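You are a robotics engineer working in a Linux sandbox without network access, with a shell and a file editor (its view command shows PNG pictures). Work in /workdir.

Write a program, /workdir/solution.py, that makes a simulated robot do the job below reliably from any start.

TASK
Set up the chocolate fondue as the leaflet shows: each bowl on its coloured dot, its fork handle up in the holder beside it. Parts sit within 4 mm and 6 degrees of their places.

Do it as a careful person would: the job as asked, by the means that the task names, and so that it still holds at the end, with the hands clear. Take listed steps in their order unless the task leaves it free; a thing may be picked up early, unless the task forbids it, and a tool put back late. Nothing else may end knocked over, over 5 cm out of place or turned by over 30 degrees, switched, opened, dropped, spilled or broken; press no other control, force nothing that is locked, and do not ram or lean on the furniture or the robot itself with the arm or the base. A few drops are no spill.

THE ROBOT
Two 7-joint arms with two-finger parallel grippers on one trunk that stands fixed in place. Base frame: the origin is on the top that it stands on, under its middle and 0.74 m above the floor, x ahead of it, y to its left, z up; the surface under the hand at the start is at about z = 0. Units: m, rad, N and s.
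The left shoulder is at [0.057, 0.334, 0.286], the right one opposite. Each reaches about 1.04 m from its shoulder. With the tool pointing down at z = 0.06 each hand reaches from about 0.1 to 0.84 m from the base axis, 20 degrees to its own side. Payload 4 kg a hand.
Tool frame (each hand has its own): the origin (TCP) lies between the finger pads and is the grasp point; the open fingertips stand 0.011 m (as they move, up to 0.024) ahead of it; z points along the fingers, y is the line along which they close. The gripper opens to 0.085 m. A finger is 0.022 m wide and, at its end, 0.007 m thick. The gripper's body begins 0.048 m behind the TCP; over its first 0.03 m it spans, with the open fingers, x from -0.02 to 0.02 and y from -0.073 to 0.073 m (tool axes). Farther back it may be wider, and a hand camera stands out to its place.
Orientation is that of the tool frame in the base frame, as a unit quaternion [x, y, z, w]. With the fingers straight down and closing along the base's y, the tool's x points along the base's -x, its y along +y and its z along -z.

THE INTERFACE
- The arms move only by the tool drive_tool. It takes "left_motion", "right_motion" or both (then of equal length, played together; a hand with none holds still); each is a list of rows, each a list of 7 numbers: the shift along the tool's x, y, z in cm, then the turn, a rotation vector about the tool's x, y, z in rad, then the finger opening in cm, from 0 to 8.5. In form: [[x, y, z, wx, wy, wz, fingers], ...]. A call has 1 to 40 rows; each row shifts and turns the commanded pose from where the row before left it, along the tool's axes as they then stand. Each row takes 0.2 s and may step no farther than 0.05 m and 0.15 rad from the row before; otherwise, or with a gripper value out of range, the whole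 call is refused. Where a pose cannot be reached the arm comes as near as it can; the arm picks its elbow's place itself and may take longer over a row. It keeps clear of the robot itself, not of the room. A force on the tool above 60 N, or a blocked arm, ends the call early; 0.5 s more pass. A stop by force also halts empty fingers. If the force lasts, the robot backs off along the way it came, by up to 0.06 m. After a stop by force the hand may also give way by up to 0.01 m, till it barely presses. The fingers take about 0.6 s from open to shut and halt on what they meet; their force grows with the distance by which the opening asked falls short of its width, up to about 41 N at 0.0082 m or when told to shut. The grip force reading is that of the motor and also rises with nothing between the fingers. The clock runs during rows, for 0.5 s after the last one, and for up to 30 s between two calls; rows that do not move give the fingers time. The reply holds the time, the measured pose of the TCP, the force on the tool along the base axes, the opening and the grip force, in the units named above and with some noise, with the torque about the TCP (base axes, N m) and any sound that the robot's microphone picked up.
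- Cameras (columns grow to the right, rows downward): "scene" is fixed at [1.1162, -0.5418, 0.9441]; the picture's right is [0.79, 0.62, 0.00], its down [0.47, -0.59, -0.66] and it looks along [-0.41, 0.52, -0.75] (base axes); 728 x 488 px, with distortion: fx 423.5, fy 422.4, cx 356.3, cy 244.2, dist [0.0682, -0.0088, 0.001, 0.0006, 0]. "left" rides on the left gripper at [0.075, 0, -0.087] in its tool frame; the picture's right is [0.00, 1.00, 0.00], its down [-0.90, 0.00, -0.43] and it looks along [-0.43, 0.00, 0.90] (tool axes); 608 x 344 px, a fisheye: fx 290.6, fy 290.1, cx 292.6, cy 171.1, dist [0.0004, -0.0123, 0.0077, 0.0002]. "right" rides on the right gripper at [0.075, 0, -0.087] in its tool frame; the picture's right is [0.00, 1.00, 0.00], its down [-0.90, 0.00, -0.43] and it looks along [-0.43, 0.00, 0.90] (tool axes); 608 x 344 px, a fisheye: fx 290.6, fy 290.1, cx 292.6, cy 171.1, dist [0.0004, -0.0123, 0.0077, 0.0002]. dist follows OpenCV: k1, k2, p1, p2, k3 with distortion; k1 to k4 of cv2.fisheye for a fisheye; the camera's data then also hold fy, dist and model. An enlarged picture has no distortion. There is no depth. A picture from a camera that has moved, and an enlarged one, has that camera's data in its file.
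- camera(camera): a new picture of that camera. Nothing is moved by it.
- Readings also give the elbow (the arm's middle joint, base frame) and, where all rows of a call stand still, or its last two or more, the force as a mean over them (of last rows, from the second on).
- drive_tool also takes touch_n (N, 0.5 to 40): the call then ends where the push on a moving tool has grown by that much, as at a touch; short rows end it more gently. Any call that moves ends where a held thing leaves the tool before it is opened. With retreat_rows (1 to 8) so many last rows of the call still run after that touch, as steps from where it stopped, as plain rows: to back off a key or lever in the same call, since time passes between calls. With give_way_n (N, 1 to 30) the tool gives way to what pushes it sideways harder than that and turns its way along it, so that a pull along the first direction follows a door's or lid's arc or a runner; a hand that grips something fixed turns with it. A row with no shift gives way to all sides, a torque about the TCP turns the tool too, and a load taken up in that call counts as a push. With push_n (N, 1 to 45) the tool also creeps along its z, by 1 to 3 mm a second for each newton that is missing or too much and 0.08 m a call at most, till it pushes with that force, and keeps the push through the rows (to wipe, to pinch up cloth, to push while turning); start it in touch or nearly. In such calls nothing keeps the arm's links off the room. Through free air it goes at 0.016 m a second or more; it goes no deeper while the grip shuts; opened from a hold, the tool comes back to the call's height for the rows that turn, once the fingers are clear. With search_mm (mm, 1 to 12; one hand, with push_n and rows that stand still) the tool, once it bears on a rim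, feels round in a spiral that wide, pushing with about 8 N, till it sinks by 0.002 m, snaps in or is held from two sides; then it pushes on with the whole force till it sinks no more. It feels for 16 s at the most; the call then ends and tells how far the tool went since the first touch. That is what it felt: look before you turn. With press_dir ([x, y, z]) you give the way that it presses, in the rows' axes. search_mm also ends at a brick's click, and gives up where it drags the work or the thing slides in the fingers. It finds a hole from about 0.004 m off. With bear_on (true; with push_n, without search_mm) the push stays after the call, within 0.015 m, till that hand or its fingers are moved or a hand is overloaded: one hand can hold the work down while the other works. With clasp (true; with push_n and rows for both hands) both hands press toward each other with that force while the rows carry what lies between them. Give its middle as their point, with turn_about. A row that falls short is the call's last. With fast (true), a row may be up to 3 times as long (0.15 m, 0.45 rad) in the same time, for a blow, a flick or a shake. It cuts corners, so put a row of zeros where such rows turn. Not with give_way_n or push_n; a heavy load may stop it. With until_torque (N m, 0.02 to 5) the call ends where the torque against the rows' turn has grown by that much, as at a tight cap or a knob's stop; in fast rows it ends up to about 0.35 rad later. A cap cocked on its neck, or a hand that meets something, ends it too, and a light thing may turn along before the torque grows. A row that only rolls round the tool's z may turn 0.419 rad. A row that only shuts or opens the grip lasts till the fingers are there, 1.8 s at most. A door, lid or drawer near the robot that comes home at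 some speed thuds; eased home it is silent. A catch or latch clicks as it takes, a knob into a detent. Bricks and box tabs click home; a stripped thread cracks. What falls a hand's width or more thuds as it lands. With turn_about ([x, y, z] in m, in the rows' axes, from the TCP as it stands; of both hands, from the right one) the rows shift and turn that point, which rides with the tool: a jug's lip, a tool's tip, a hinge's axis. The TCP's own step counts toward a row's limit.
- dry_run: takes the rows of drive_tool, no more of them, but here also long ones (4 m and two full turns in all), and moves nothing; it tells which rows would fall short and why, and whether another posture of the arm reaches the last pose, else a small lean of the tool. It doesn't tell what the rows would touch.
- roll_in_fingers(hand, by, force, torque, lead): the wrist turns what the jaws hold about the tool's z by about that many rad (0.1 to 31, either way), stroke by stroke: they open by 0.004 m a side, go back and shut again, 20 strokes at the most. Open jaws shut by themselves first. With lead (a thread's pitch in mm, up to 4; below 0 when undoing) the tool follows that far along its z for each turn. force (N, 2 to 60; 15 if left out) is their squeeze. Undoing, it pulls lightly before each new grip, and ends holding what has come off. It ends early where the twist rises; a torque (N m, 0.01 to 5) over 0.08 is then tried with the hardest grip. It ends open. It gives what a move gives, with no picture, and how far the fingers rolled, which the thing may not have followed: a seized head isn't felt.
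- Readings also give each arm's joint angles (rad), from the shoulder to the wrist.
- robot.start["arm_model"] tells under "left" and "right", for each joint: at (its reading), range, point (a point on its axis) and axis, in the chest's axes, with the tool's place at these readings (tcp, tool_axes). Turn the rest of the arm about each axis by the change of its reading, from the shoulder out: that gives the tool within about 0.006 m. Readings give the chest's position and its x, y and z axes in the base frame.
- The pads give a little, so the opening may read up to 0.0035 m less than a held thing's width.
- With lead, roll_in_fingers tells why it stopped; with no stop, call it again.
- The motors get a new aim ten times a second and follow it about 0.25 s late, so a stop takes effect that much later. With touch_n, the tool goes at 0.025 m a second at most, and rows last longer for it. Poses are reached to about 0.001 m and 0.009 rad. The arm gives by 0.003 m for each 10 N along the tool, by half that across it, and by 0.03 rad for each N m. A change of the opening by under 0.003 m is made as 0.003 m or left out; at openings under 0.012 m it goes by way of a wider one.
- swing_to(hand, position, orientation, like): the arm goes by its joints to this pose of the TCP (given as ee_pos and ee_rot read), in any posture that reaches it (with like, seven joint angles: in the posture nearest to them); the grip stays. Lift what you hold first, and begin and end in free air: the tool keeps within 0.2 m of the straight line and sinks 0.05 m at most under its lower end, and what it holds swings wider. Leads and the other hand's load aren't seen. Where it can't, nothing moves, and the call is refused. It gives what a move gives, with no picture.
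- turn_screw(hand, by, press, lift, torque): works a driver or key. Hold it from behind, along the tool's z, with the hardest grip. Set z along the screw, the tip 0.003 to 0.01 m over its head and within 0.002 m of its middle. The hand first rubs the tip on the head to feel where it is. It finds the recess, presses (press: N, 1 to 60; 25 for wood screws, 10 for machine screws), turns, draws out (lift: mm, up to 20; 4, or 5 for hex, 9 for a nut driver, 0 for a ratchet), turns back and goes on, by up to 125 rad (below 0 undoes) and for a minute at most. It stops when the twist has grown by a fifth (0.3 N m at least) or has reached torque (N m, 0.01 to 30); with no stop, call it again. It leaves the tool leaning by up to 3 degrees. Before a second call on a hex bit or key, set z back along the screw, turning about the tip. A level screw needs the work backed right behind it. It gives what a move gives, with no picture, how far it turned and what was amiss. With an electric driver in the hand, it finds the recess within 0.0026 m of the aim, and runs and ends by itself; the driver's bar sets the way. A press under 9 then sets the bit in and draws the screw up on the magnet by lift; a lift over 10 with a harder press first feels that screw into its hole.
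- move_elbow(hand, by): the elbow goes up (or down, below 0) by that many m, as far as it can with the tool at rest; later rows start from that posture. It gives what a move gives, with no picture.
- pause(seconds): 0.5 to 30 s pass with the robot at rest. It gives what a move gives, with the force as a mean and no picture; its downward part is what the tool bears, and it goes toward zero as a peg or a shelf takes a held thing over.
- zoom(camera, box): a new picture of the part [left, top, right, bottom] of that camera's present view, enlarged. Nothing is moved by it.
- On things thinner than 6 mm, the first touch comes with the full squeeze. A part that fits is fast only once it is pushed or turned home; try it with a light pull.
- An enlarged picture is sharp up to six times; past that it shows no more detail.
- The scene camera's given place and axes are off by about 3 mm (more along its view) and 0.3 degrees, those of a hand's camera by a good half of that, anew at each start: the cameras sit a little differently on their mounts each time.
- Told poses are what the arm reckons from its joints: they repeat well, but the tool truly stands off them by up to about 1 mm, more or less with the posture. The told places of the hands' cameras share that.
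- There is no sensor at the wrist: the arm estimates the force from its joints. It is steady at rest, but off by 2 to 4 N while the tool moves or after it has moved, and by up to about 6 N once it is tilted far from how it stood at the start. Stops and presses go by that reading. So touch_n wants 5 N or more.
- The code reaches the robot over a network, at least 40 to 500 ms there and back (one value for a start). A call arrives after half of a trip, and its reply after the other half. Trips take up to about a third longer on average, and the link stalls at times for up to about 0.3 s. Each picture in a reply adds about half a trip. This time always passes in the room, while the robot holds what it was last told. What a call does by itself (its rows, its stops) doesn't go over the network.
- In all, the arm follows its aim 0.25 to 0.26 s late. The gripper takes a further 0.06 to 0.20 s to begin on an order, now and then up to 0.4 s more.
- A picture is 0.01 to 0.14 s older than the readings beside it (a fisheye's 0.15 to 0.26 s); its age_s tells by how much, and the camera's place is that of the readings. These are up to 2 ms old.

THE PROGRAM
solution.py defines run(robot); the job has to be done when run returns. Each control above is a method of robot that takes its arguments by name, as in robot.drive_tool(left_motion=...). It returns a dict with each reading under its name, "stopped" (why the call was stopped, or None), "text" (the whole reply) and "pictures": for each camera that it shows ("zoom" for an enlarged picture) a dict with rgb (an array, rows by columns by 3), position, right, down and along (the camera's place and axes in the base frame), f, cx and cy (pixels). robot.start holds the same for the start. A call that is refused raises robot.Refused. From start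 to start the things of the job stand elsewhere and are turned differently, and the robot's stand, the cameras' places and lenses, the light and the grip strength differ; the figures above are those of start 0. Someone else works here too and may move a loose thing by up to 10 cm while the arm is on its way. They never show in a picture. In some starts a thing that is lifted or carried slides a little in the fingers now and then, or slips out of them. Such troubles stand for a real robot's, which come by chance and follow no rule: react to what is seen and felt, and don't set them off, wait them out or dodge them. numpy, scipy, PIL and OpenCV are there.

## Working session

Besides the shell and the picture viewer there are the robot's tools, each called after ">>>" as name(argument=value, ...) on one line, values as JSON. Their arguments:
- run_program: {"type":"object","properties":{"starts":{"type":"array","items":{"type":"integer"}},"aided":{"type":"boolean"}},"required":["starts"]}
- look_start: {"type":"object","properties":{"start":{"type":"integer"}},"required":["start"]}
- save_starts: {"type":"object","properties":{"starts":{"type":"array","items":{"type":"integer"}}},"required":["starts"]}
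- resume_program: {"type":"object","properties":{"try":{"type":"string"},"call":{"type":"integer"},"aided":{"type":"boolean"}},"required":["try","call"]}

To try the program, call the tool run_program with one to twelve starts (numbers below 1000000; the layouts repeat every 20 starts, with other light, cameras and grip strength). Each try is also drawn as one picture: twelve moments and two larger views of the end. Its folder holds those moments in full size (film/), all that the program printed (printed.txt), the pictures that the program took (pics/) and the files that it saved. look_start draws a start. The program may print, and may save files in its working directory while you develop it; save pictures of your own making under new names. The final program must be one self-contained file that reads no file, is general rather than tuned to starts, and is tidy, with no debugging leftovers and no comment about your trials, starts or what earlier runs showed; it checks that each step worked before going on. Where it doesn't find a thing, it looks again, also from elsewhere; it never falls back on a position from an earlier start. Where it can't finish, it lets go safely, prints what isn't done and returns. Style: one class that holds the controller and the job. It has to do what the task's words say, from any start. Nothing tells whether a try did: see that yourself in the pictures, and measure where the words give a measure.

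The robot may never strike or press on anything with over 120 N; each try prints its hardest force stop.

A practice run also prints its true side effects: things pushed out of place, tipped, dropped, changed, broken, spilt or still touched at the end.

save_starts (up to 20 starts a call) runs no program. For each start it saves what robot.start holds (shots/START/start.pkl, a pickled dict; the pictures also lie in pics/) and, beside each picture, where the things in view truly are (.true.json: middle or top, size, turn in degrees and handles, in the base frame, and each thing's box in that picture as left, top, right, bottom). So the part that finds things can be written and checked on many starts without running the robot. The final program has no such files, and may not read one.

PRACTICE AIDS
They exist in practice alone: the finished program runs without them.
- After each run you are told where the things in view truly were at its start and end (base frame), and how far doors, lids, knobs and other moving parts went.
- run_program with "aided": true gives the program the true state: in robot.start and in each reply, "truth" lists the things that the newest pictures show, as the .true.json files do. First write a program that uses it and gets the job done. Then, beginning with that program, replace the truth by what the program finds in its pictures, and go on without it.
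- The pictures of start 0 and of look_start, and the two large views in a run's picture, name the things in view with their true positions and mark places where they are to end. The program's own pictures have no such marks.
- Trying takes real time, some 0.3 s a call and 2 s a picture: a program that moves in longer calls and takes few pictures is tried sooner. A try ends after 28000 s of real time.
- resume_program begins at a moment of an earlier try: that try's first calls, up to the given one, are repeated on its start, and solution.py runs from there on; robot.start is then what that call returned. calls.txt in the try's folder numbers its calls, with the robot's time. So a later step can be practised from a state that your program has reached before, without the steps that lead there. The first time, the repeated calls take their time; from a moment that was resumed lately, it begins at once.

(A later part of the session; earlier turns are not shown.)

```bash
cd /workdir && sed -n 1,400p src/e_job.py
```

```text
# ---------------------------------------------------------------- the controller and the job

HOVER = 0.07        # the hand looks at a part from so far before it grips
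LIFT = 0.055        # and lifts it straight up by so much
ROOM = 0.015        # kept around the hand and its load on the way
SAG = 0.02          # kept under the load besides, since it may slide in the fingers
FULL_OPENING = 0.085
LONGEST_REACH = 0.724


class Fondue:
    """Keeps a model of what stands on the table, plans the arms' ways through it, and does the job."""

    def __init__(self, robot):
        start = robot.start
        chest = axes_pose(start["chest position"], start["chest axes"])
        self.robot = robot
        self.tool, self.angles, self.width, self.force = {}, {}, {}, {}
        self.note(start)
        self.arm = {hand: make_arm(start["arm_model"][hand], chest) for hand in HANDS}
        self.told_mount = {hand: invert(self.tool[hand]) @ told_pose(start["pictures"][hand]) for hand in HANDS}
        self.mount = dict(self.told_mount)
        self.cast = {hand: colour_cast(start["pictures"][hand]["rgb"]) for hand in HANDS}
        self.opening = {hand: FULL_OPENING for hand in HANDS}
        self.held = {hand: None for hand in HANDS}
        self.grasp = {}         # the held part's pose in the tool's axes
        self.source = {}        # where it was taken from
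        self.pose = {}          # where each thing that isn't held was last seen
        self.row = along(0, 0.5)
        self.keep_out = [(TABLE, along(2, TALLEST * MM))]
        self.done = set()
        self.missed = set()     # not seen again where it was
        self.facing = {}        # the heading of a flat side of each standing fork's head
        self.grips_tried = {}   # how often each hand has used each grip on a part
        self.rightings = dict.fromkeys(FORKS, 0)
        self.random = np.random.default_rng(0)

    # ------------------------------------------------------------ moving

    def note(self, reply):
        for hand in HANDS:
            turn = Rotation.from_quat(reply[hand + "_ee_rot"]).as_rotvec()
            self.tool[hand] = rigid(reply[hand + "_ee_pos"], turn)
            self.angles[hand] = np.array(reply[hand + "_joint angles"])
            self.width[hand] = reply[hand + "_grip_width"]
            self.force[hand] = reply[hand + "_contact_force"]
        return reply["stopped"]

    def drive(self, hand, path, **options):
        """Send the tool along poses, one a row. Tells why it stopped early, or None."""
        steps = invert(np.concatenate([self.tool[hand][None], path[:-1]])) @ path
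        rows = np.c_[100 * steps[:, :3, 3], turn_of(steps), np.full(len(path), 100 * self.opening[hand])]
        for first in range(0, len(rows), 40):
            stopped = self.note(self.robot.drive_tool(**{hand + "_motion": rows[first:first + 40].tolist()}, **options))
            name = self.held[hand]
            if name and self.width[hand] < PARTS[name]["width"] - 0.0045:
                self.pose[name], self.held[hand] = self.held_pose(hand), None
                self.missed.add(name)
                raise RuntimeError(f"the {name} slipped out")
            if stopped:
                return stopped
        return None

    def straight(self, hand, goal, pace=0.02, **options):
        return self.drive(hand, stretch(self.tool[hand], goal, pace), **options)

    def set_fingers(self, hand, opening):
        if opening != self.opening[hand]:
            self.opening[hand] = opening
            self.drive(hand, self.tool[hand][None])

    def held_pose(self, hand):
        return self.tool[hand] @ self.grasp[self.held[hand]]

    def solids(self, hand, without=None):
        """All known things that a hand may run into, or that may hide something from it."""
        other = OTHER[hand]
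        found = [(POLE, np.eye(4)), (make_solid(boxes=hand_boxes(self.width[other])), self.tool[other])]
        own, corners = (links(self.arm[each], self.angles[each][None])[0][0] for each in (hand, other))
        for a, b in [own[:2], *zip(corners, corners[1:])]:
            found.append((make_solid([(0, 0, 0, 48, -20, length(b - a) / MM + 20)]), pointing(a, b - a)))
        found += [(SHAPES[name], pose) for name, pose in self.pose.items() if name != without]
        if self.held[other] not in (None, without):
            found.append((SHAPES[self.held[other]], self.held_pose(other)))
        return found

    def clearance(self, hand, poses, width=None, without=None):
        """The least gap between the gripper and anything else, for each tool pose."""
        balls = hand_balls(self.width[hand] if width is None else width)
        return (gaps(self.keep_out + self.solids(hand, without), apply(poses, balls[:, :3])) - balls[:, 3]).min(-1)

    def way_gaps(self, hand, poses):
        """The same for the gripper together with its load, also if that should sag."""
        least, name = self.clearance(hand, poses), self.held[hand]
        for sag in (0, SAG) if name else ():
            balls = PARTS[name]["balls"]
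            centres = apply(along(2, -sag) @ poses @ self.grasp[name], balls[:, :3])
            gap = gaps(self.keep_out + self.solids(hand), centres) - balls[:, 3]
            least = np.minimum(least, gap.min(-1) + sag / 2)
        return least

    def wrist_reach(self, hand, poses):
        return poses[..., :3, 3] - 0.31 * poses[..., :3, 2] - self.arm[hand]["points"][1]

    def awkwardness(self, hand, poses):
        """A cost for tool poses that stretch or fold the arm or twist the wrist; endless out of reach."""
        wrist = self.wrist_reach(hand, poses)
        reach = length(wrist)
        outward = (poses[..., :2, 0] * wrist[..., :2]).sum(-1) / length(wrist[..., :2])
        cost = np.interp(reach, [0.25, 0.33, 0.4, 0.69, 0.73], [6, 0.7, 0, 0, 2.4]) + 2 * np.maximum(-0.4 - outward, 0)
        return np.where(reach < LONGEST_REACH, cost, np.inf)

    def nearer_hand(self, point):
        """The hand whose shoulder is nearer to a point, unless it is too near."""
        reach = {hand: length((point - self.arm[hand]["points"][1])[:2]) for hand in HANDS}
        return min(HANDS, key=lambda hand: reach[hand] + (reach[hand] < 0.27))

    def effort(self, hand, poses):
        """A cost for the way to tool poses, higher where the direct way would strain the arm."""
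        flat = poses.reshape(-1, 4, 4)
        angles = np.tile(self.angles[hand], (len(flat), 1))
        for _ in range(12):
            angles = approach(self.arm[hand], angles, flat)[0]
        distance, angle = apart(self.tool[hand], poses)
        return 2 * distance + 0.25 * angle + np.clip(8 * (strain(angles) - 0.9), 0, 1.2).reshape(distance.shape)

    def raised(self, hand, pose, height):
        """A tool pose lifted to a height, and moved toward or from the shoulder as far as the arm needs."""
        pose = along(2, max(height - pose[2, 3], 0)) @ pose
        wrist = self.wrist_reach(hand, pose)
        least, most = np.sqrt(np.maximum(np.array([0.3, 0.705]) ** 2 - wrist[2] ** 2, 0.01)) / length(wrist[:2])
        return rigid([*wrist[:2] * (np.clip(1, least, most) - 1), 0]) @ pose

    def ways(self, hand, goal):
        """Paths to a tool pose, the plainest first: straight, by ever greater heights, then with the wrist turned over."""
        start, arm = self.tool[hand], self.arm[hand]
        pace = 0.03 if self.held[hand] else 0.045
        heights = max(start[2, 3], goal[2, 3]) + np.array([0, 0.03, 0.06, 0.1, 0.15, 0.21, 0.28])
        corners = [(start, goal)] + [(self.raised(hand, start, z), self.raised(hand, goal, z)) for z in heights[heights < 0.5]]
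        for by_joints, (first, last) in itertools.product((False, True), corners):
            up, down = stretch(start, first, pace), stretch(last, goal, pace)
            if by_joints:
                angles = follow(arm, self.angles[hand], up)
                ends = postures(arm, last) if angles is not None else []
                middles = [sweep(arm, angles[-1], end, pace) for end in ends]
            else:
                middles = [stretch(first, last, pace, long_way) for long_way in (False, True)]
            for middle in middles:
                yield np.concatenate([up, middle, down])

    def route(self, hand, goal, room=ROOM, most_strain=1.0):
        """A free way to a tool pose that the arm can follow, or None.

        Further poses may come with the goal, which the arm must be able to go on to from there.
        Near its ends, a way needs no more room than there is at those ends.
        """
        arm, solids, sequel = self.arm[hand], self.keep_out + self.solids(hand), goal.reshape(-1, 4, 4)
        for path in self.ways(hand, sequel[0]):
            trail = follow(arm, self.angles[hand], path)
            if trail is None or strain(trail[-1]) > most_strain or follow(arm, trail[-1], refined(sequel)) is None:
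                continue
            gap = gaps(solids, links(arm, trail)[1]).min(1)
            if gap.min() < min(0.042 + room, gap[0] - 0.002):
                continue
            fine = refined(np.concatenate([self.tool[hand][None], path]))
            gap = self.way_gaps(hand, fine)
            gone = np.r_[0, np.cumsum(np.dot([1, 0.1], apart(fine[:-1], fine[1:])))]
            ends = np.minimum(gap[0] + 6 * room * gone, gap[-1] + 6 * room * (gone[-1] - gone))
            if (gap > np.minimum(room, ends) - 0.002).all():
                return path
        return None

    def take_way(self, hand, goals):
        """Go to the first of some tool poses to which there is a way. Tells which one it was, or None."""
        for room, most_strain in ((ROOM, 1.0), (ROOM, np.inf), (ROOM / 3, np.inf)):
            for index, goal in enumerate(goals):
                path = self.route(hand, goal, room, most_strain)
                if path is not None:
                    self.go(hand, path)
                    return index
            self.raise_elbow(hand)
        return None

    def travel(self, hand, goals):
        """The same, if need be after the other hand has made room, after a step aside, or by way of the parking place."""
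        index = self.take_way(hand, goals)
        for mover, spots in ((OTHER[hand], self.parking), (hand, self.nearby), (hand, self.parking)):
            if index is None and len(goals) and (mover == hand or not self.held[mover]):
                self.take_way(mover, spots(mover))
                index = self.take_way(hand, goals)
        if index is None:
            raise RuntimeError(f"the {hand} arm finds no free way")
        return index

    def go(self, hand, path):
        stopped = self.drive(hand, path)
        if stopped or apart(self.tool[hand], path[-1])[0] > 0.01:
            raise RuntimeError(f"the {hand} arm was held up on its way ({stopped})")

    def raise_elbow(self, hand):
        """Bring an elbow that has drifted outward back up."""
        if abs(self.angles[hand][2]) > 0.5:
            try:
                self.note(self.robot.move_elbow(hand=hand, by=0.3))
            except self.robot.Refused:
                pass

    def parking(self, hand):
        """Tool poses out of the way, the nearest first."""
        spots = rigid([0.42, 0.42 * SIDE[hand], 0.32]) @ about(2, full_turn(12)) @ DOWN
        return spots[np.argsort(self.awkwardness(hand, spots) + self.effort(hand, spots))[:6]]

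    def nearby(self, hand):
        """Tool poses around the present one, the easiest and roomiest first."""
        spots = rigid(self.random.normal(size=(60, 3)) * 0.06) @ self.tool[hand]
        return spots[np.argsort(self.awkwardness(hand, spots) - 30 * self.way_gaps(hand, spots))[:6]]

    def park(self, hand):
        spots = self.parking(hand)
        if apart(self.tool[hand], spots[0])[0] > 0.03:
            self.travel(hand, spots)
            self.raise_elbow(hand)

    # ------------------------------------------------------------ looking

    def picture(self, hand, point=None, radius=None):
        """A hand camera's picture: all of it, or enlarged to so many metres around a point."""
        lens = self.robot.start["pictures"][hand]
        if radius is None:
            picture = self.robot.camera(camera=hand)["pictures"][hand]
        else:
            ahead = apply(invert(self.tool[hand] @ self.mount[hand]), point[None])[0]
            size = np.array(lens["rgb"].shape[1::-1])
            half = np.clip(lens["f"] * np.arctan2(radius, length(ahead)), 52, size[1] / 2)
            centre = np.clip(pixels(lens, ahead), half, size - half)
            box = np.r_[centre - half, centre + half].astype(int).tolist()
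            picture = self.robot.zoom(camera=hand, box=box)["pictures"]["zoom"]
        self.tool[hand] = told_pose(picture) @ invert(self.told_mount[hand])
        view = dict(picture, hand=hand, pose=self.tool[hand] @ self.mount[hand], cast=self.cast[hand], maps={},
                    blur=0.7 if radius is None else 1.0)
        view["free"] = hand_mask(view, self.width[hand], self.mount[hand])
        return view

    def sight_lines(self, hand, eyes, points, name):
        """Which of the points of a thing can be seen from each eye, with all else in the way."""
        solids = self.solids(hand, name)
        if self.held[hand] not in (None, name):
            solids.append((SHAPES[self.held[hand]], self.held_pose(hand)))
        rays = eyes[..., None, :] - points
        reach = length(rays)[..., None]
        steps = np.minimum(np.r_[2:30:2.5, 30:260:7] * MM, 0.9 * reach) / reach
        return gaps(solids, points[:, None] + steps[..., None] * rays[..., None, :], 0.002).min(-1) > 0

    def measure(self, name, views, guess, spread, pivot=None):
        """Fit a thing near a guess, leaving out what other things hide of it."""
        shape, trimmed = SHAPES[name], []
        for view in views:
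            points = apply(guess, outline(shape, view, (invert(view["pose"]) @ guess)[None])[0][0])
            trimmed.append(dict(view, in_sight=self.sight_lines(view["hand"], view["pose"][:3, 3], points, name)))
        return fit(shape, trimmed, guess, spread, pivot)

    def go_and_look(self, hand, points, distance, unlike=(), name=None, sideways=False):
        """Bring a camera to where it sees the points, from another side than in the earlier views."""
        point = points.mean(0)
        leans = (-0.6, -0.3, 1.0, 1.25) if sideways else (-0.3, 0, 0.2, 0.45)
        tools = (about(2, full_turn(18))[:, None] @ DOWN @ about(1, np.array(leans))).reshape(-1, 4, 4)
        sights = (tools @ self.mount[hand] @ about(0, 0.17))[:, :3, 2]
        eyes = point - distance * sights
        tools[:, :3, 3] = eyes - apply(tools, self.mount[hand][None, :3, 3])[:, 0]
        cost = self.awkwardness(hand, tools) + self.effort(hand, tools)
        cost[self.clearance(hand, tools, FULL_OPENING) < ROOM] = np.inf
        cost += 8 * (1 - self.sight_lines(hand, eyes, points, name).mean(-1))
        for view in unlike:
            earlier = point - view["pose"][:3, 3]
            if sideways:
                cost += 8 * np.maximum(abs(np.cos(np.arctan2(*sights.T[:2]) - np.arctan2(*earlier[:2]))) - 0.5, 0)
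            else:
                cost += 12 * np.maximum(0.5 - length(sights - earlier / length(earlier)), 0)
        self.travel(hand, tools[cheapest(cost, 10)])
        self.set_fingers(hand, FULL_OPENING)

    def move_board(self, pose):
        change = pose @ invert(self.pose.get("board", pose))
        self.pose["board"] = pose
        for name in self.done:
            self.pose[name] = change @ self.pose[name]

    def spot(self, name, views, point, astray=True):
        """Search the pictures for a thing around a point. Tells whether it is there, and notes its pose.

        A part that is astray may be on the table, a tray or the board, on its side, or in its place.
        """
        shape, finds, astray = SHAPES[name], [], astray and name in PARTS
        heights = (0.003, 0.018) if astray else (0.017,) if name in FORKS else (0.005,) if name in PARTS else (0.0,)
        rests = [] if name in FORKS else [(np.eye(4), 1 if shape["round"] else 72)]
        if not rests or astray and name != "ring":
            rests.append((along(2, shape["high"][0]) @ about(1, np.pi / 2), 36))
        if astray and self.done.issuperset(PARTS[name]["needs"]):
            finds.append(self.locate_standing(name, views, self.place_of(name)[0]))
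        twins = [(shape, pose) for twin, pose in self.pose.items()
                 if twin != name and SHAPES[twin] is shape and twin not in self.missed]
        for view in views:
            for (rest, turns), height in itertools.product(rests, heights):
                for pose in scan(shape, view, along(2, height) @ rest, full_turn(turns), point):
                    find = self.measure(name, views, pose, leeway(shape, pose, 0.004, 0.005, 0.03, 0.04))
                    if gaps(twins, middle_of(shape, find["pose"])) > 0.005:
                        finds.append(find)
            best = max(filter(is_seen, finds), key=lambda find: find["score"], default=None)
            if best:
                if name == "board":
                    self.move_board(best["pose"])
                self.pose[name] = best["pose"]
                self.missed.discard(name)
                return True
        return False

    def survey(self, hand, point, distance=0.3):
        """Two pictures of the table around a point, from different sides."""
        views = []
        for _ in range(2):
            self.go_and_look(hand, np.array([point]), distance, views)
            views.append(self.picture(hand))
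        return views

    def find(self, name):
        """Look for a thing where it was last, and then over all of the table."""
        last = middle_of(SHAPES[name], self.pose.get(name, self.row))
        spots = apply(self.row, np.array([[x, y, 0] for x in (-0.03, 0.12) for y in (-0.42, -0.21, 0, 0.21, 0.42)]))
        for x, y, _ in [last, *spots[np.argsort(length(spots - last))]]:
            point = np.array([x, y, 0.02])
            hand = self.nearer_hand(point)
            hand = OTHER[hand] if self.held[hand] else hand
            if not self.held[OTHER[hand]]:
                self.park(OTHER[hand])
            if self.spot(name, self.survey(hand, point, 0.41 if name == "board" else 0.3), point):
                return
        raise RuntimeError(f"the {name} is nowhere to be seen")

    def calibrate(self, hand):
        """Find how a camera sits on its mount, from pictures of the board with the hand turned three ways."""
        board, views, finds = self.pose["board"], [], []
        outward = board[:3, 3] - self.arm[hand]["points"][1]
        turns = np.array([-1.7, 0, 1.7]) * (-1 if self.angles[hand][6] > 0 else 1)
        for turn, height in zip(turns + np.arctan2(outward[1], outward[0]) + np.pi, (0.13, 0.24, 0.13)):
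            self.travel(hand, [rigid([*board[:2, 3], height]) @ about(2, turn) @ DOWN])
            views.append(self.picture(hand, board[:3, 3], 0.2))
            finds.append(self.measure("board", views[-1:], board, [0.005, 0.005, 0.004, 0.005, 0.005, 0.02]))
        if not all(map(is_seen, finds)):
            raise RuntimeError("the board is not where it was")
        board, fix = fit_mount(views, [find["pose"] for find in finds])
        self.mount[hand] = self.mount[hand] @ fix
        self.move_board(board)

    def locate(self, name, views, guess, spread, wide, pivot=None):
        """Fit a thing within a spread of a guess; or within a wide one, if it fits clearly better there."""
        near = self.measure(name, views, guess, spread, pivot)
        far = self.measure(name, views, guess, wide, pivot) if near["edge"] < 0.75 else near
        if far["score"] > near["score"] + 0.06:
            return self.measure(name, views, far["pose"], spread, pivot)
        return near

    def measure_board(self, views):
        """Bring the board's pose up to date. Tells whether it is there, or None if too little of it shows."""
        spread = np.array([0.002, 0.002, 0.001, 0.002, 0.002, 0.008])
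        find = self.locate("board", views, self.pose["board"], spread, spread * [12, 12, 1, 1, 1, 8])
        if find["edge"] < 1.3 * min(find["shown"], 0.3):
            return False if find["shown"] > 0.1 else None
        if find["shown"] > 0.2:
            self.move_board(find["pose"])
        return True

    def still_there(self, name, view, update=True):
        """Whether a picture shows a thing where it is thought to be, or None if it can't tell."""
        shape, pose = SHAPES[name], self.pose[name]
        find = self.measure(name, [view], pose, leeway(shape, pose, 0.002, 0.001, 0.006, 0.025))
        if is_seen(find):
            self.pose[name] = find["pose"] if update else pose
            return True
        return None if find["shown"] < 0.6 else False

    # ------------------------------------------------------------ picking

    def place_of(self, name):
        """The poses in which a part is in its place."""
        return self.pose["board"] @ PARTS[name]["place"] @ PARTS[name]["turns"]

    def crowding(self, hand, name, moves):
        """A cost for each series of tool poses that has the fingers around a part."""
        cost = self.awkwardness(hand, moves).max(-1)
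        in_reach = np.isfinite(cost)
        gap = self.clearance(hand, moves[in_reach], PARTS[name]["opening"], name).min(-1)
        cost[in_reach] += np.where(gap > -1.5 * MM, 3 * np.exp(-gap / 0.003) + np.exp(-gap / 0.015), np.inf)
        return cost

    def placing_moves(self, name, places):
        """The tool poses that belong to putting a part in at some tool poses, from the one above it on."""
        moves = [along(2, up) @ places for up in (PARTS[name]["depth"] + SAG + 0.008, 0.02, 0)]
        if name in FORKS:
```

```bash
cd /workdir && sed -n 400,760p src/e_job.py
```

```text
        if name in FORKS:
            leaning, behind, _ = fork_moves(places, self.place_of(name)[0, :3, 3])
            return np.stack([*moves, leaning, drawn_back(leaning), behind], -3)
        return np.stack([*moves, drawn_back(places)], -3)

    def plan_pick(self, hand, name, room, most):
        """A grip from which the part can be put in its place at no more than some cost, and the way to it; or None."""
        part = PARTS[name]
        grips = part["turns"][:, None] @ part["grips"]
        picks, places = self.pose[name] @ grips, self.place_of(name)[:, None] @ part["grips"]
        moves = np.stack([picks @ along(2, -HOVER), picks @ along(2, -0.02), picks, along(2, LIFT) @ picks], -3)
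        place_cost = self.crowding(hand, name, self.placing_moves(name, places))
        place_cost[place_cost > most] = np.inf
        askew = abs(picks[..., 2, 1])
        cost = np.where((askew < 0.35) & (picks[..., 2, 2] < -0.55), part["costs"] + 15 * askew, np.inf)
        usable = np.isfinite(cost)
        cost[usable] += self.crowding(hand, name, moves[usable])
        cost[usable] += np.where(self.clearance(hand, moves[usable, 0], FULL_OPENING) > 0.004, 0, np.inf)
        cost += place_cost.min(0) + self.effort(hand, moves[..., 0, :, :])
        cost += 2 * self.grips_tried.get((hand, name), 0)
        for turn, style in zip(*np.unravel_index(cheapest(cost, 12), cost.shape)):
            if any(len(postures(self.arm[hand], end)) for end in places[cheapest(place_cost[:, style], 4), style]):
                path = self.route(hand, moves[turn, style], room, 1.0 if room == ROOM else np.inf)
                if path is not None:
                    return turn, style, path
        return None

    def reach_for(self, name):
        """Bring a hand over a part and see that it is there. Gives the hand and the grip."""
        for _ in range(4):
            if name in self.missed or name not in self.pose:
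                self.find(name)
            first = self.nearer_hand(middle_of(SHAPES[name], self.pose[name]))
            hands = sorted((first, OTHER[first]), key=lambda hand: np.sum(self.grips_tried.get((hand, name), 0)) // 2)
            for (room, most), hand in itertools.product([(ROOM, 3.5), (ROOM, np.inf), (ROOM / 3, np.inf)], hands):
                self.park(OTHER[hand])
                self.raise_elbow(hand)
                plan = self.plan_pick(hand, name, room, most)
                if plan:
                    break
            else:
                raise RuntimeError(f"there is no room to grip the {name}")
            turn, style, path = plan
            self.go(hand, path)
            self.set_fingers(hand, FULL_OPENING)
            middle = middle_of(SHAPES[name], self.pose[name])
            view = self.picture(hand, middle, 0.12)
            near = [other for other in PARTS if other in self.pose and other not in self.done | self.missed
                    and length(middle_of(SHAPES[other], self.pose[other]) - middle) < 0.12]
            seen = {other: self.still_there(other, view) for other in near}
            gone = [other for other in near if seen[other] is False or other == name and not seen[other]]
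            if not gone:
                self.grips_tried.setdefault((hand, name), np.zeros(len(PARTS[name]["grips"])))[style] += 1
                return hand, PARTS[name]["turns"][turn] @ PARTS[name]["grips"][style]
            self.missed.update(gone)
            views = self.survey(hand, middle * [1, 1, 0] + [0, 0, 0.02])
            for other in [kit[0] for kit in KITS.values() if name in kit] + gone:
                self.spot(other, views, middle)
        raise RuntimeError(f"the {name} doesn't stay where it was seen")

    def take(self, name):
        """Close a hand on a part. Tells which hand."""
        part = PARTS[name]
        hand, held_at = self.reach_for(name)
        goal = self.pose[name] @ held_at
        self.set_fingers(hand, part["opening"])
        blocked = self.straight(hand, goal @ along(2, -0.03)) or any(
            self.straight(hand, goal @ along(2, -back), 0.004, touch_n=9) for back in (0.012, 0))
        if not blocked or apart(self.tool[hand], goal)[0] < 0.002:
            self.set_fingers(hand, part["squeeze"])
        if abs(self.width[hand] - part["width"]) > 0.004:
            self.missed.add(name)
            raise RuntimeError(f"the fingers didn't close on the {name}")
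        self.grasp[name] = invert(goal) @ self.pose.pop(name)
        self.held[hand] = name
        self.source[name] = self.held_pose(hand)
        return hand

    def rise(self, hand, height):
        self.straight(hand, along(2, height) @ self.tool[hand], 0.012)

    # ------------------------------------------------------------ placing

    def watch(self, hand, name, points, views):
        """Add a close picture of some points of a part, from a new side."""
        tall = name in FORKS or name == self.held[OTHER[hand]]
        self.go_and_look(hand, points, 0.27 if tall else 0.2, views, name, tall)
        views.append(self.picture(hand, points.mean(0), 0.12 if tall else 0.1))

    def measure_held(self, hand, name, mouth, from_outside):
        """See how the part sits in the fingers, and the board below it. Tells whether both showed.

        The hand's own camera doesn't see a fork's foot, and can't tell a leg's slide from its lean.
        """
        shape, pose, views = SHAPES[name], self.held_pose(hand), []
        foot = apply(invert(self.mount[hand]), self.grasp[name][None, :3, 3])[0]
        from_outside = from_outside or foot[1] > 0.25 * foot[2]
        if from_outside:
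            height = min(shape["high"][2], 0.1) / MM
            points = np.vstack([apply(pose, rod(0, height, 5) * MM), [mouth] * 2, mouth - [0, 0, 0.01]])
            for _ in range(2):
                self.watch(OTHER[hand], name, points, views)
            spread = np.array([0.003, 0.002, 0.002, 0.03, 0.04, 0.015])
        else:
            views.append(self.picture(hand, pose[:3, 3], 0.07 + shape["high"][0]))
            droop = 0.04 if name in ("ring", "pot") else 0.012
            spread = np.array([0.002, 0.0007, 0.002, droop, 0.03, droop])
        wide = np.maximum(2 * spread, [0.01, 0, 0.012, 0, 0.15, 0])
        find = self.locate(name, views, pose, spread, wide, self.tool[hand] @ along(2, 0.015))
        seen = find["edge"] > 0.52 and (from_outside or shape is not LEG or apart(pose, find["pose"])[0] < 0.003)
        if seen:
            self.grasp[name] = invert(self.tool[hand]) @ find["pose"]
        board_there = self.measure_board(views)
        if board_there is False:
            self.find("board")
        return seen and board_there is not False

    def carry(self, hand, name):
        """Bring the part over its place. Tells by which of its turns it goes in."""
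        moves = self.placing_moves(name, self.place_of(name) @ invert(self.grasp[name]))
        order = cheapest(self.crowding(hand, name, moves) + self.effort(hand, moves[:, 0]), 8)
        return order[self.travel(hand, moves[order])]

    def lower(self, hand, goal, heights, force):
        """Go down to some heights over a tool pose, one after the other, until something is touched."""
        return any(self.straight(hand, along(2, height) @ goal, 0.003, touch_n=force) for height in heights)

    def put(self, hand, name):
        """Bring the held part into its place."""
        depth, unseen, failures, turn = PARTS[name]["depth"], 0, 0, self.carry(hand, name)
        for _ in range(9):
            expected = self.place_of(name)[turn] @ invert(self.grasp[name])
            mouth = self.place_of(name)[turn][:3, 3] + [0, 0, depth]
            if not self.measure_held(hand, name, mouth, (unseen + failures // 2) % 2):
                unseen += 1
                turn = self.carry(hand, name)
                continue
            goal = self.place_of(name)[turn] @ invert(self.grasp[name])
            distance, angle = apart(expected, goal)
            if distance > 0.008 or angle > 0.1:
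                turn = self.carry(hand, name)
                continue
            last = 0.008 if name in FORKS else -0.009
            self.lower(hand, goal, [depth + 0.014, depth + 0.008, depth + 0.004, last], min(8 + 2 * failures, 12))
            if self.tool[hand][2, 3] < goal[2, 3] + (0.016 if name in FORKS else min(0.45 * depth, 0.004)):
                return goal
            failures += 1
            self.rise(hand, goal[2, 3] + depth + SAG - self.tool[hand][2, 3])
        raise RuntimeError(f"the {name} doesn't go into its place")

    def stand_fork(self, hand, name, goal):
        """Let a fork go so that it leans toward the hand, and ease it upright with the shut fingertips."""
        leaning, behind, upright = fork_moves(goal, (goal @ self.grasp[name])[:3, 3])
        self.straight(hand, along(2, 0.004) @ leaning, 0.003)
        self.lower(hand, leaning, [-0.008], 8)
        self.let_go(hand)
        self.facing[name] = heading(upright[:3, 3] - behind[:3, 3])
        self.straight(hand, behind, 0.01)
        self.set_fingers(hand, 0)
        self.straight(hand, upright, 0.003)
        self.pose[name] = self.place_of(name)[0]
        self.straight(hand, drawn_back(upright), 0.01)

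    def right_fork(self, name):
        """Ease a fork that leans in its holder upright with the insides of the open fingers. Tells which hand."""
        self.rightings[name] += 1
        lean = self.pose[name][:3, 2] * [1, 1, 0]
        if length(lean) > 0.1 or name not in self.facing:
            self.facing[name] = heading(lean)
        way = self.facing[name] * (-1 if self.facing[name] @ lean > 0 else 1)
        bearing, play = np.arctan2(way[1], way[0]) + np.pi / 2, 9 * MM
        grips = np.array([grip(160, 12, tilt, 0, bearing, flip) for tilt in np.arange(-4, 5) * 0.3 for flip in (0, np.pi)])
        around = rigid(self.pose[name][:3, 3] + 0.16 * lean) @ grips
        pushes = rigid(np.outer([1.5 * MM - FORK_LEANING - play, FORK_UPRIGHT + play, FORK_UPRIGHT], way)) @ grips[:, None]
        moves = np.concatenate([around[:, None] @ along(2, [-0.045, 0]), rigid(self.place_of(name)[0, :3, 3]) @ pushes], 1)
        first = self.nearer_hand(self.pose[name][:3, 3])
        for hand in (first, OTHER[first]):
            self.park(OTHER[hand])
            order = cheapest(self.crowding(hand, name, moves) + self.effort(hand, moves[:, 0]), 8)
            if len(order):
                break
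        choice = order[self.travel(hand, moves[order])]
        self.set_fingers(hand, FULL_OPENING)
        if self.measure_board([self.picture(hand, self.place_of(name)[0, :3, 3] + [0, 0, 0.03], 0.13)]) is False:
            raise RuntimeError("the board is not where it was")
        self.set_fingers(hand, 0.012 + 2 * play)
        if self.straight(hand, around[choice], 0.005, touch_n=7):
            raise RuntimeError(f"the fingers don't go around the {name}")
        for push in pushes[choice]:
            self.straight(hand, rigid(self.place_of(name)[0, :3, 3]) @ push, 0.003)
        self.pose[name] = self.place_of(name)[0]
        self.straight(hand, self.tool[hand] @ along(2, -0.045), 0.01)
        return hand

    def let_go(self, hand):
        """Open the fingers as far as what is between them needs, and draw them back."""
        name, opening = self.held[hand], min(max(self.opening[hand], self.width[hand] + 0.006), FULL_OPENING)
        if name:
            self.pose[name], self.held[hand] = self.held_pose(hand), None
            opening = PARTS[name]["opening"] + 0.012 * (self.tool[hand][2, 2] > -0.5)
        self.set_fingers(hand, opening)
        self.straight(hand, drawn_back(self.tool[hand]), 0.012)

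    def misfit(self, name):
        """How far the middle of a part is from its place, and by how much it leans."""
        off = invert(self.place_of(name)) @ self.pose[name]
        off = off[np.argmin(length(turn_of(off)))]
        middle = np.array([0, 0, SHAPES[name]["high"][2] / 2])
        shift = apply(off, middle[None])[0] - middle
        return length(shift * [1, 1, 0.4 if name in FORKS else 1]), np.arccos(min(off[2, 2], 1))

    def is_placed(self, name):
        distance, lean = self.misfit(name)
        if name in FORKS:
            return lean < 0.09 and distance < (0.0039 if self.rightings[name] < 3 else 0.007)
        return lean < 0.07 and distance < 0.0035

    def locate_standing(self, name, views, pose):
        shape = SHAPES[name]
        spread, wide = leeway(shape, pose, 0.002, 0.002, 0.03, 0.03), leeway(shape, pose, 0.007, 0.004, 0.12, 0.3)
        return self.locate(name, views, pose, spread, wide, pose @ along(2, PARTS[name]["depth"]))

    def check(self, hand, name):
        """Look from two or three sides whether a part stands in its place."""
        views = []
        for count in (1, 2, 3):
            self.watch(hand, name, apply(self.pose[name], SHAPES[name]["edges"][::8, :3]), views)
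            if count == 1:
                continue
            self.measure_board(views)
            find = self.locate_standing(name, views, self.pose[name])
            if is_seen(find):
                self.pose[name] = find["pose"]
                if self.is_placed(name):
                    return
        if not is_seen(find):
            self.missed.add(name)
        raise RuntimeError(f"the {name} doesn't stand in its place")

    # ------------------------------------------------------------ the job

    def set_down(self, hand):
        """Put the held part back where it was taken from, or else on a free spot of the table."""
        name = self.held[hand]
        source, balls = self.source[name], PARTS[name]["balls"]
        lowest = (apply(source, balls[:, :3])[:, 2] - balls[:, 3]).min()
        shifts = np.array([[x, y, -lowest] for x in np.arange(-0.24, 0.02, 0.04) for y in np.arange(-0.16, 0.17, 0.04)])
        spots = rigid(shifts[np.argsort(length(shifts))] @ self.row[:3, :3].T) @ source
        free = (gaps(self.keep_out[1:] + self.solids(hand), apply(spots, balls[:, :3])) - balls[:, 3]).min(-1) > 0.02
        for goal in np.concatenate([source[None], spots[free][:6]]) @ invert(self.grasp[name]):
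            if apart(self.tool[hand], goal)[0] < 0.025 or self.take_way(hand, [along(2, LIFT) @ goal]) is not None:
                self.lower(hand, goal, [0.004, -0.01], 8)
                if self.tool[hand][2, 3] < goal[2, 3] + 0.006:
                    return self.let_go(hand)
                self.rise(hand, 0.03)
        raise RuntimeError(f"there is no place to set down the {name}")

    def recover(self):
        """Put down what is held, and draw the hands out of the work."""
        for hand in HANDS:
            if self.held[hand]:
                self.set_down(hand)
            elif self.clearance(hand, self.tool[hand][None])[0] < 0.004:
                self.let_go(hand)

    def attempt(self, what, step, times):
        """Try a step until it works. Tells whether it did."""
        for _ in range(times):
            try:
                self.recover()
                step()
                return True
            except (RuntimeError, self.robot.Refused) as trouble:
                print(f"{what}: {trouble}")
        return False

    def get_ready(self):
        self.find("board")
        board = self.pose["board"]
        self.row = board @ about(2, np.pi * (board[:3, 0] @ board[:3, 3] < 0))
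        self.keep_out = [(TABLE, np.eye(4)), (LEAFLET, self.row @ LEAFLET_PLACE), (CLUTTER, self.row)]
        for hand in HANDS:
            self.park(OTHER[hand])
            self.raise_elbow(hand)
            self.calibrate(hand)
            point = apply(self.row, np.array([[0.07, 0.33 * SIDE[hand], 0.02]]))[0]
            views = self.survey(hand, point)
            for name in KITS[hand]:
                self.spot(name, views, point, astray=False)

    def install(self, name):
        """Bring a part to its place, unless it seems to be there already, and check it."""
        if name in self.missed or name not in self.pose:
            self.find(name)
        if self.is_placed(name):
            hand = self.nearer_hand(self.pose[name][:3, 3])
            self.park(OTHER[hand])
        elif name in FORKS and apart(self.place_of(name)[0], self.pose[name])[0] < 0.008:
            hand = self.right_fork(name)
        else:
            hand = self.take(name)
            self.rise(hand, LIFT)
            goal = self.put(hand, name)
            if name in FORKS:
                self.stand_fork(hand, name, goal)
                hand = OTHER[hand]
            else:
                self.let_go(hand)
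        self.check(hand, name)
        self.done.add(name)

    def install_all(self):
        """Install the parts in their order. The forks begin on the right, as the hand reaches in from the left."""
        forks = sorted(FORKS, key=lambda name: self.place_of(name)[0, :3, 3] @ self.row[:3, :3] @ [-0.1, 1, 0])
        for name in [name for name in PARTS if name not in FORKS] + forks:
            if name not in self.done and self.done.issuperset(PARTS[name]["needs"]):
                self.attempt(name, lambda: self.install(name), 5)

    def review(self):
        """Look over the board once more, and count as undone what may have left its place since."""
        self.park("left")
        views = self.survey("right", self.pose["board"][:3, 3] + [0, 0, 0.06], 0.38)
        if self.measure_board(views) is False:
            self.find("board")
        for name in self.done.intersection(list(PARTS)[5:]):
            find = self.locate_standing(name, views, self.pose[name])
            distance = length(middle_of(SHAPES[name], find["pose"]) - middle_of(SHAPES[name], self.pose[name]))
            if find["shown"] > 0.5 and (not is_seen(find) or distance > 0.003):
                self.done.remove(name)

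    def clear(self, hand):
        """Take a hand out of the work; what it could not put back is set down where it is."""
        if self.held[hand]:
            self.lower(hand, self.tool[hand], [-self.tool[hand][2, 3]], 8)
            self.let_go(hand)
        self.park(hand)

    def work(self):
        if self.attempt("getting ready", self.get_ready, 3):
            self.install_all()
            self.attempt("looking it over", self.review, 2)
            self.install_all()
        self.attempt("putting down", self.recover, 1)
        for hand in HANDS:
            try:
                self.clear(hand)
            except (RuntimeError, self.robot.Refused) as trouble:
                print(f"clearing the {hand} hand: {trouble}")
        undone = [name for name in PARTS if name not in self.done]
        print("Not done: " + ", ".join(undone) if undone else "The fondue is set up.")


def run(robot):
    Fondue(robot).work()
```

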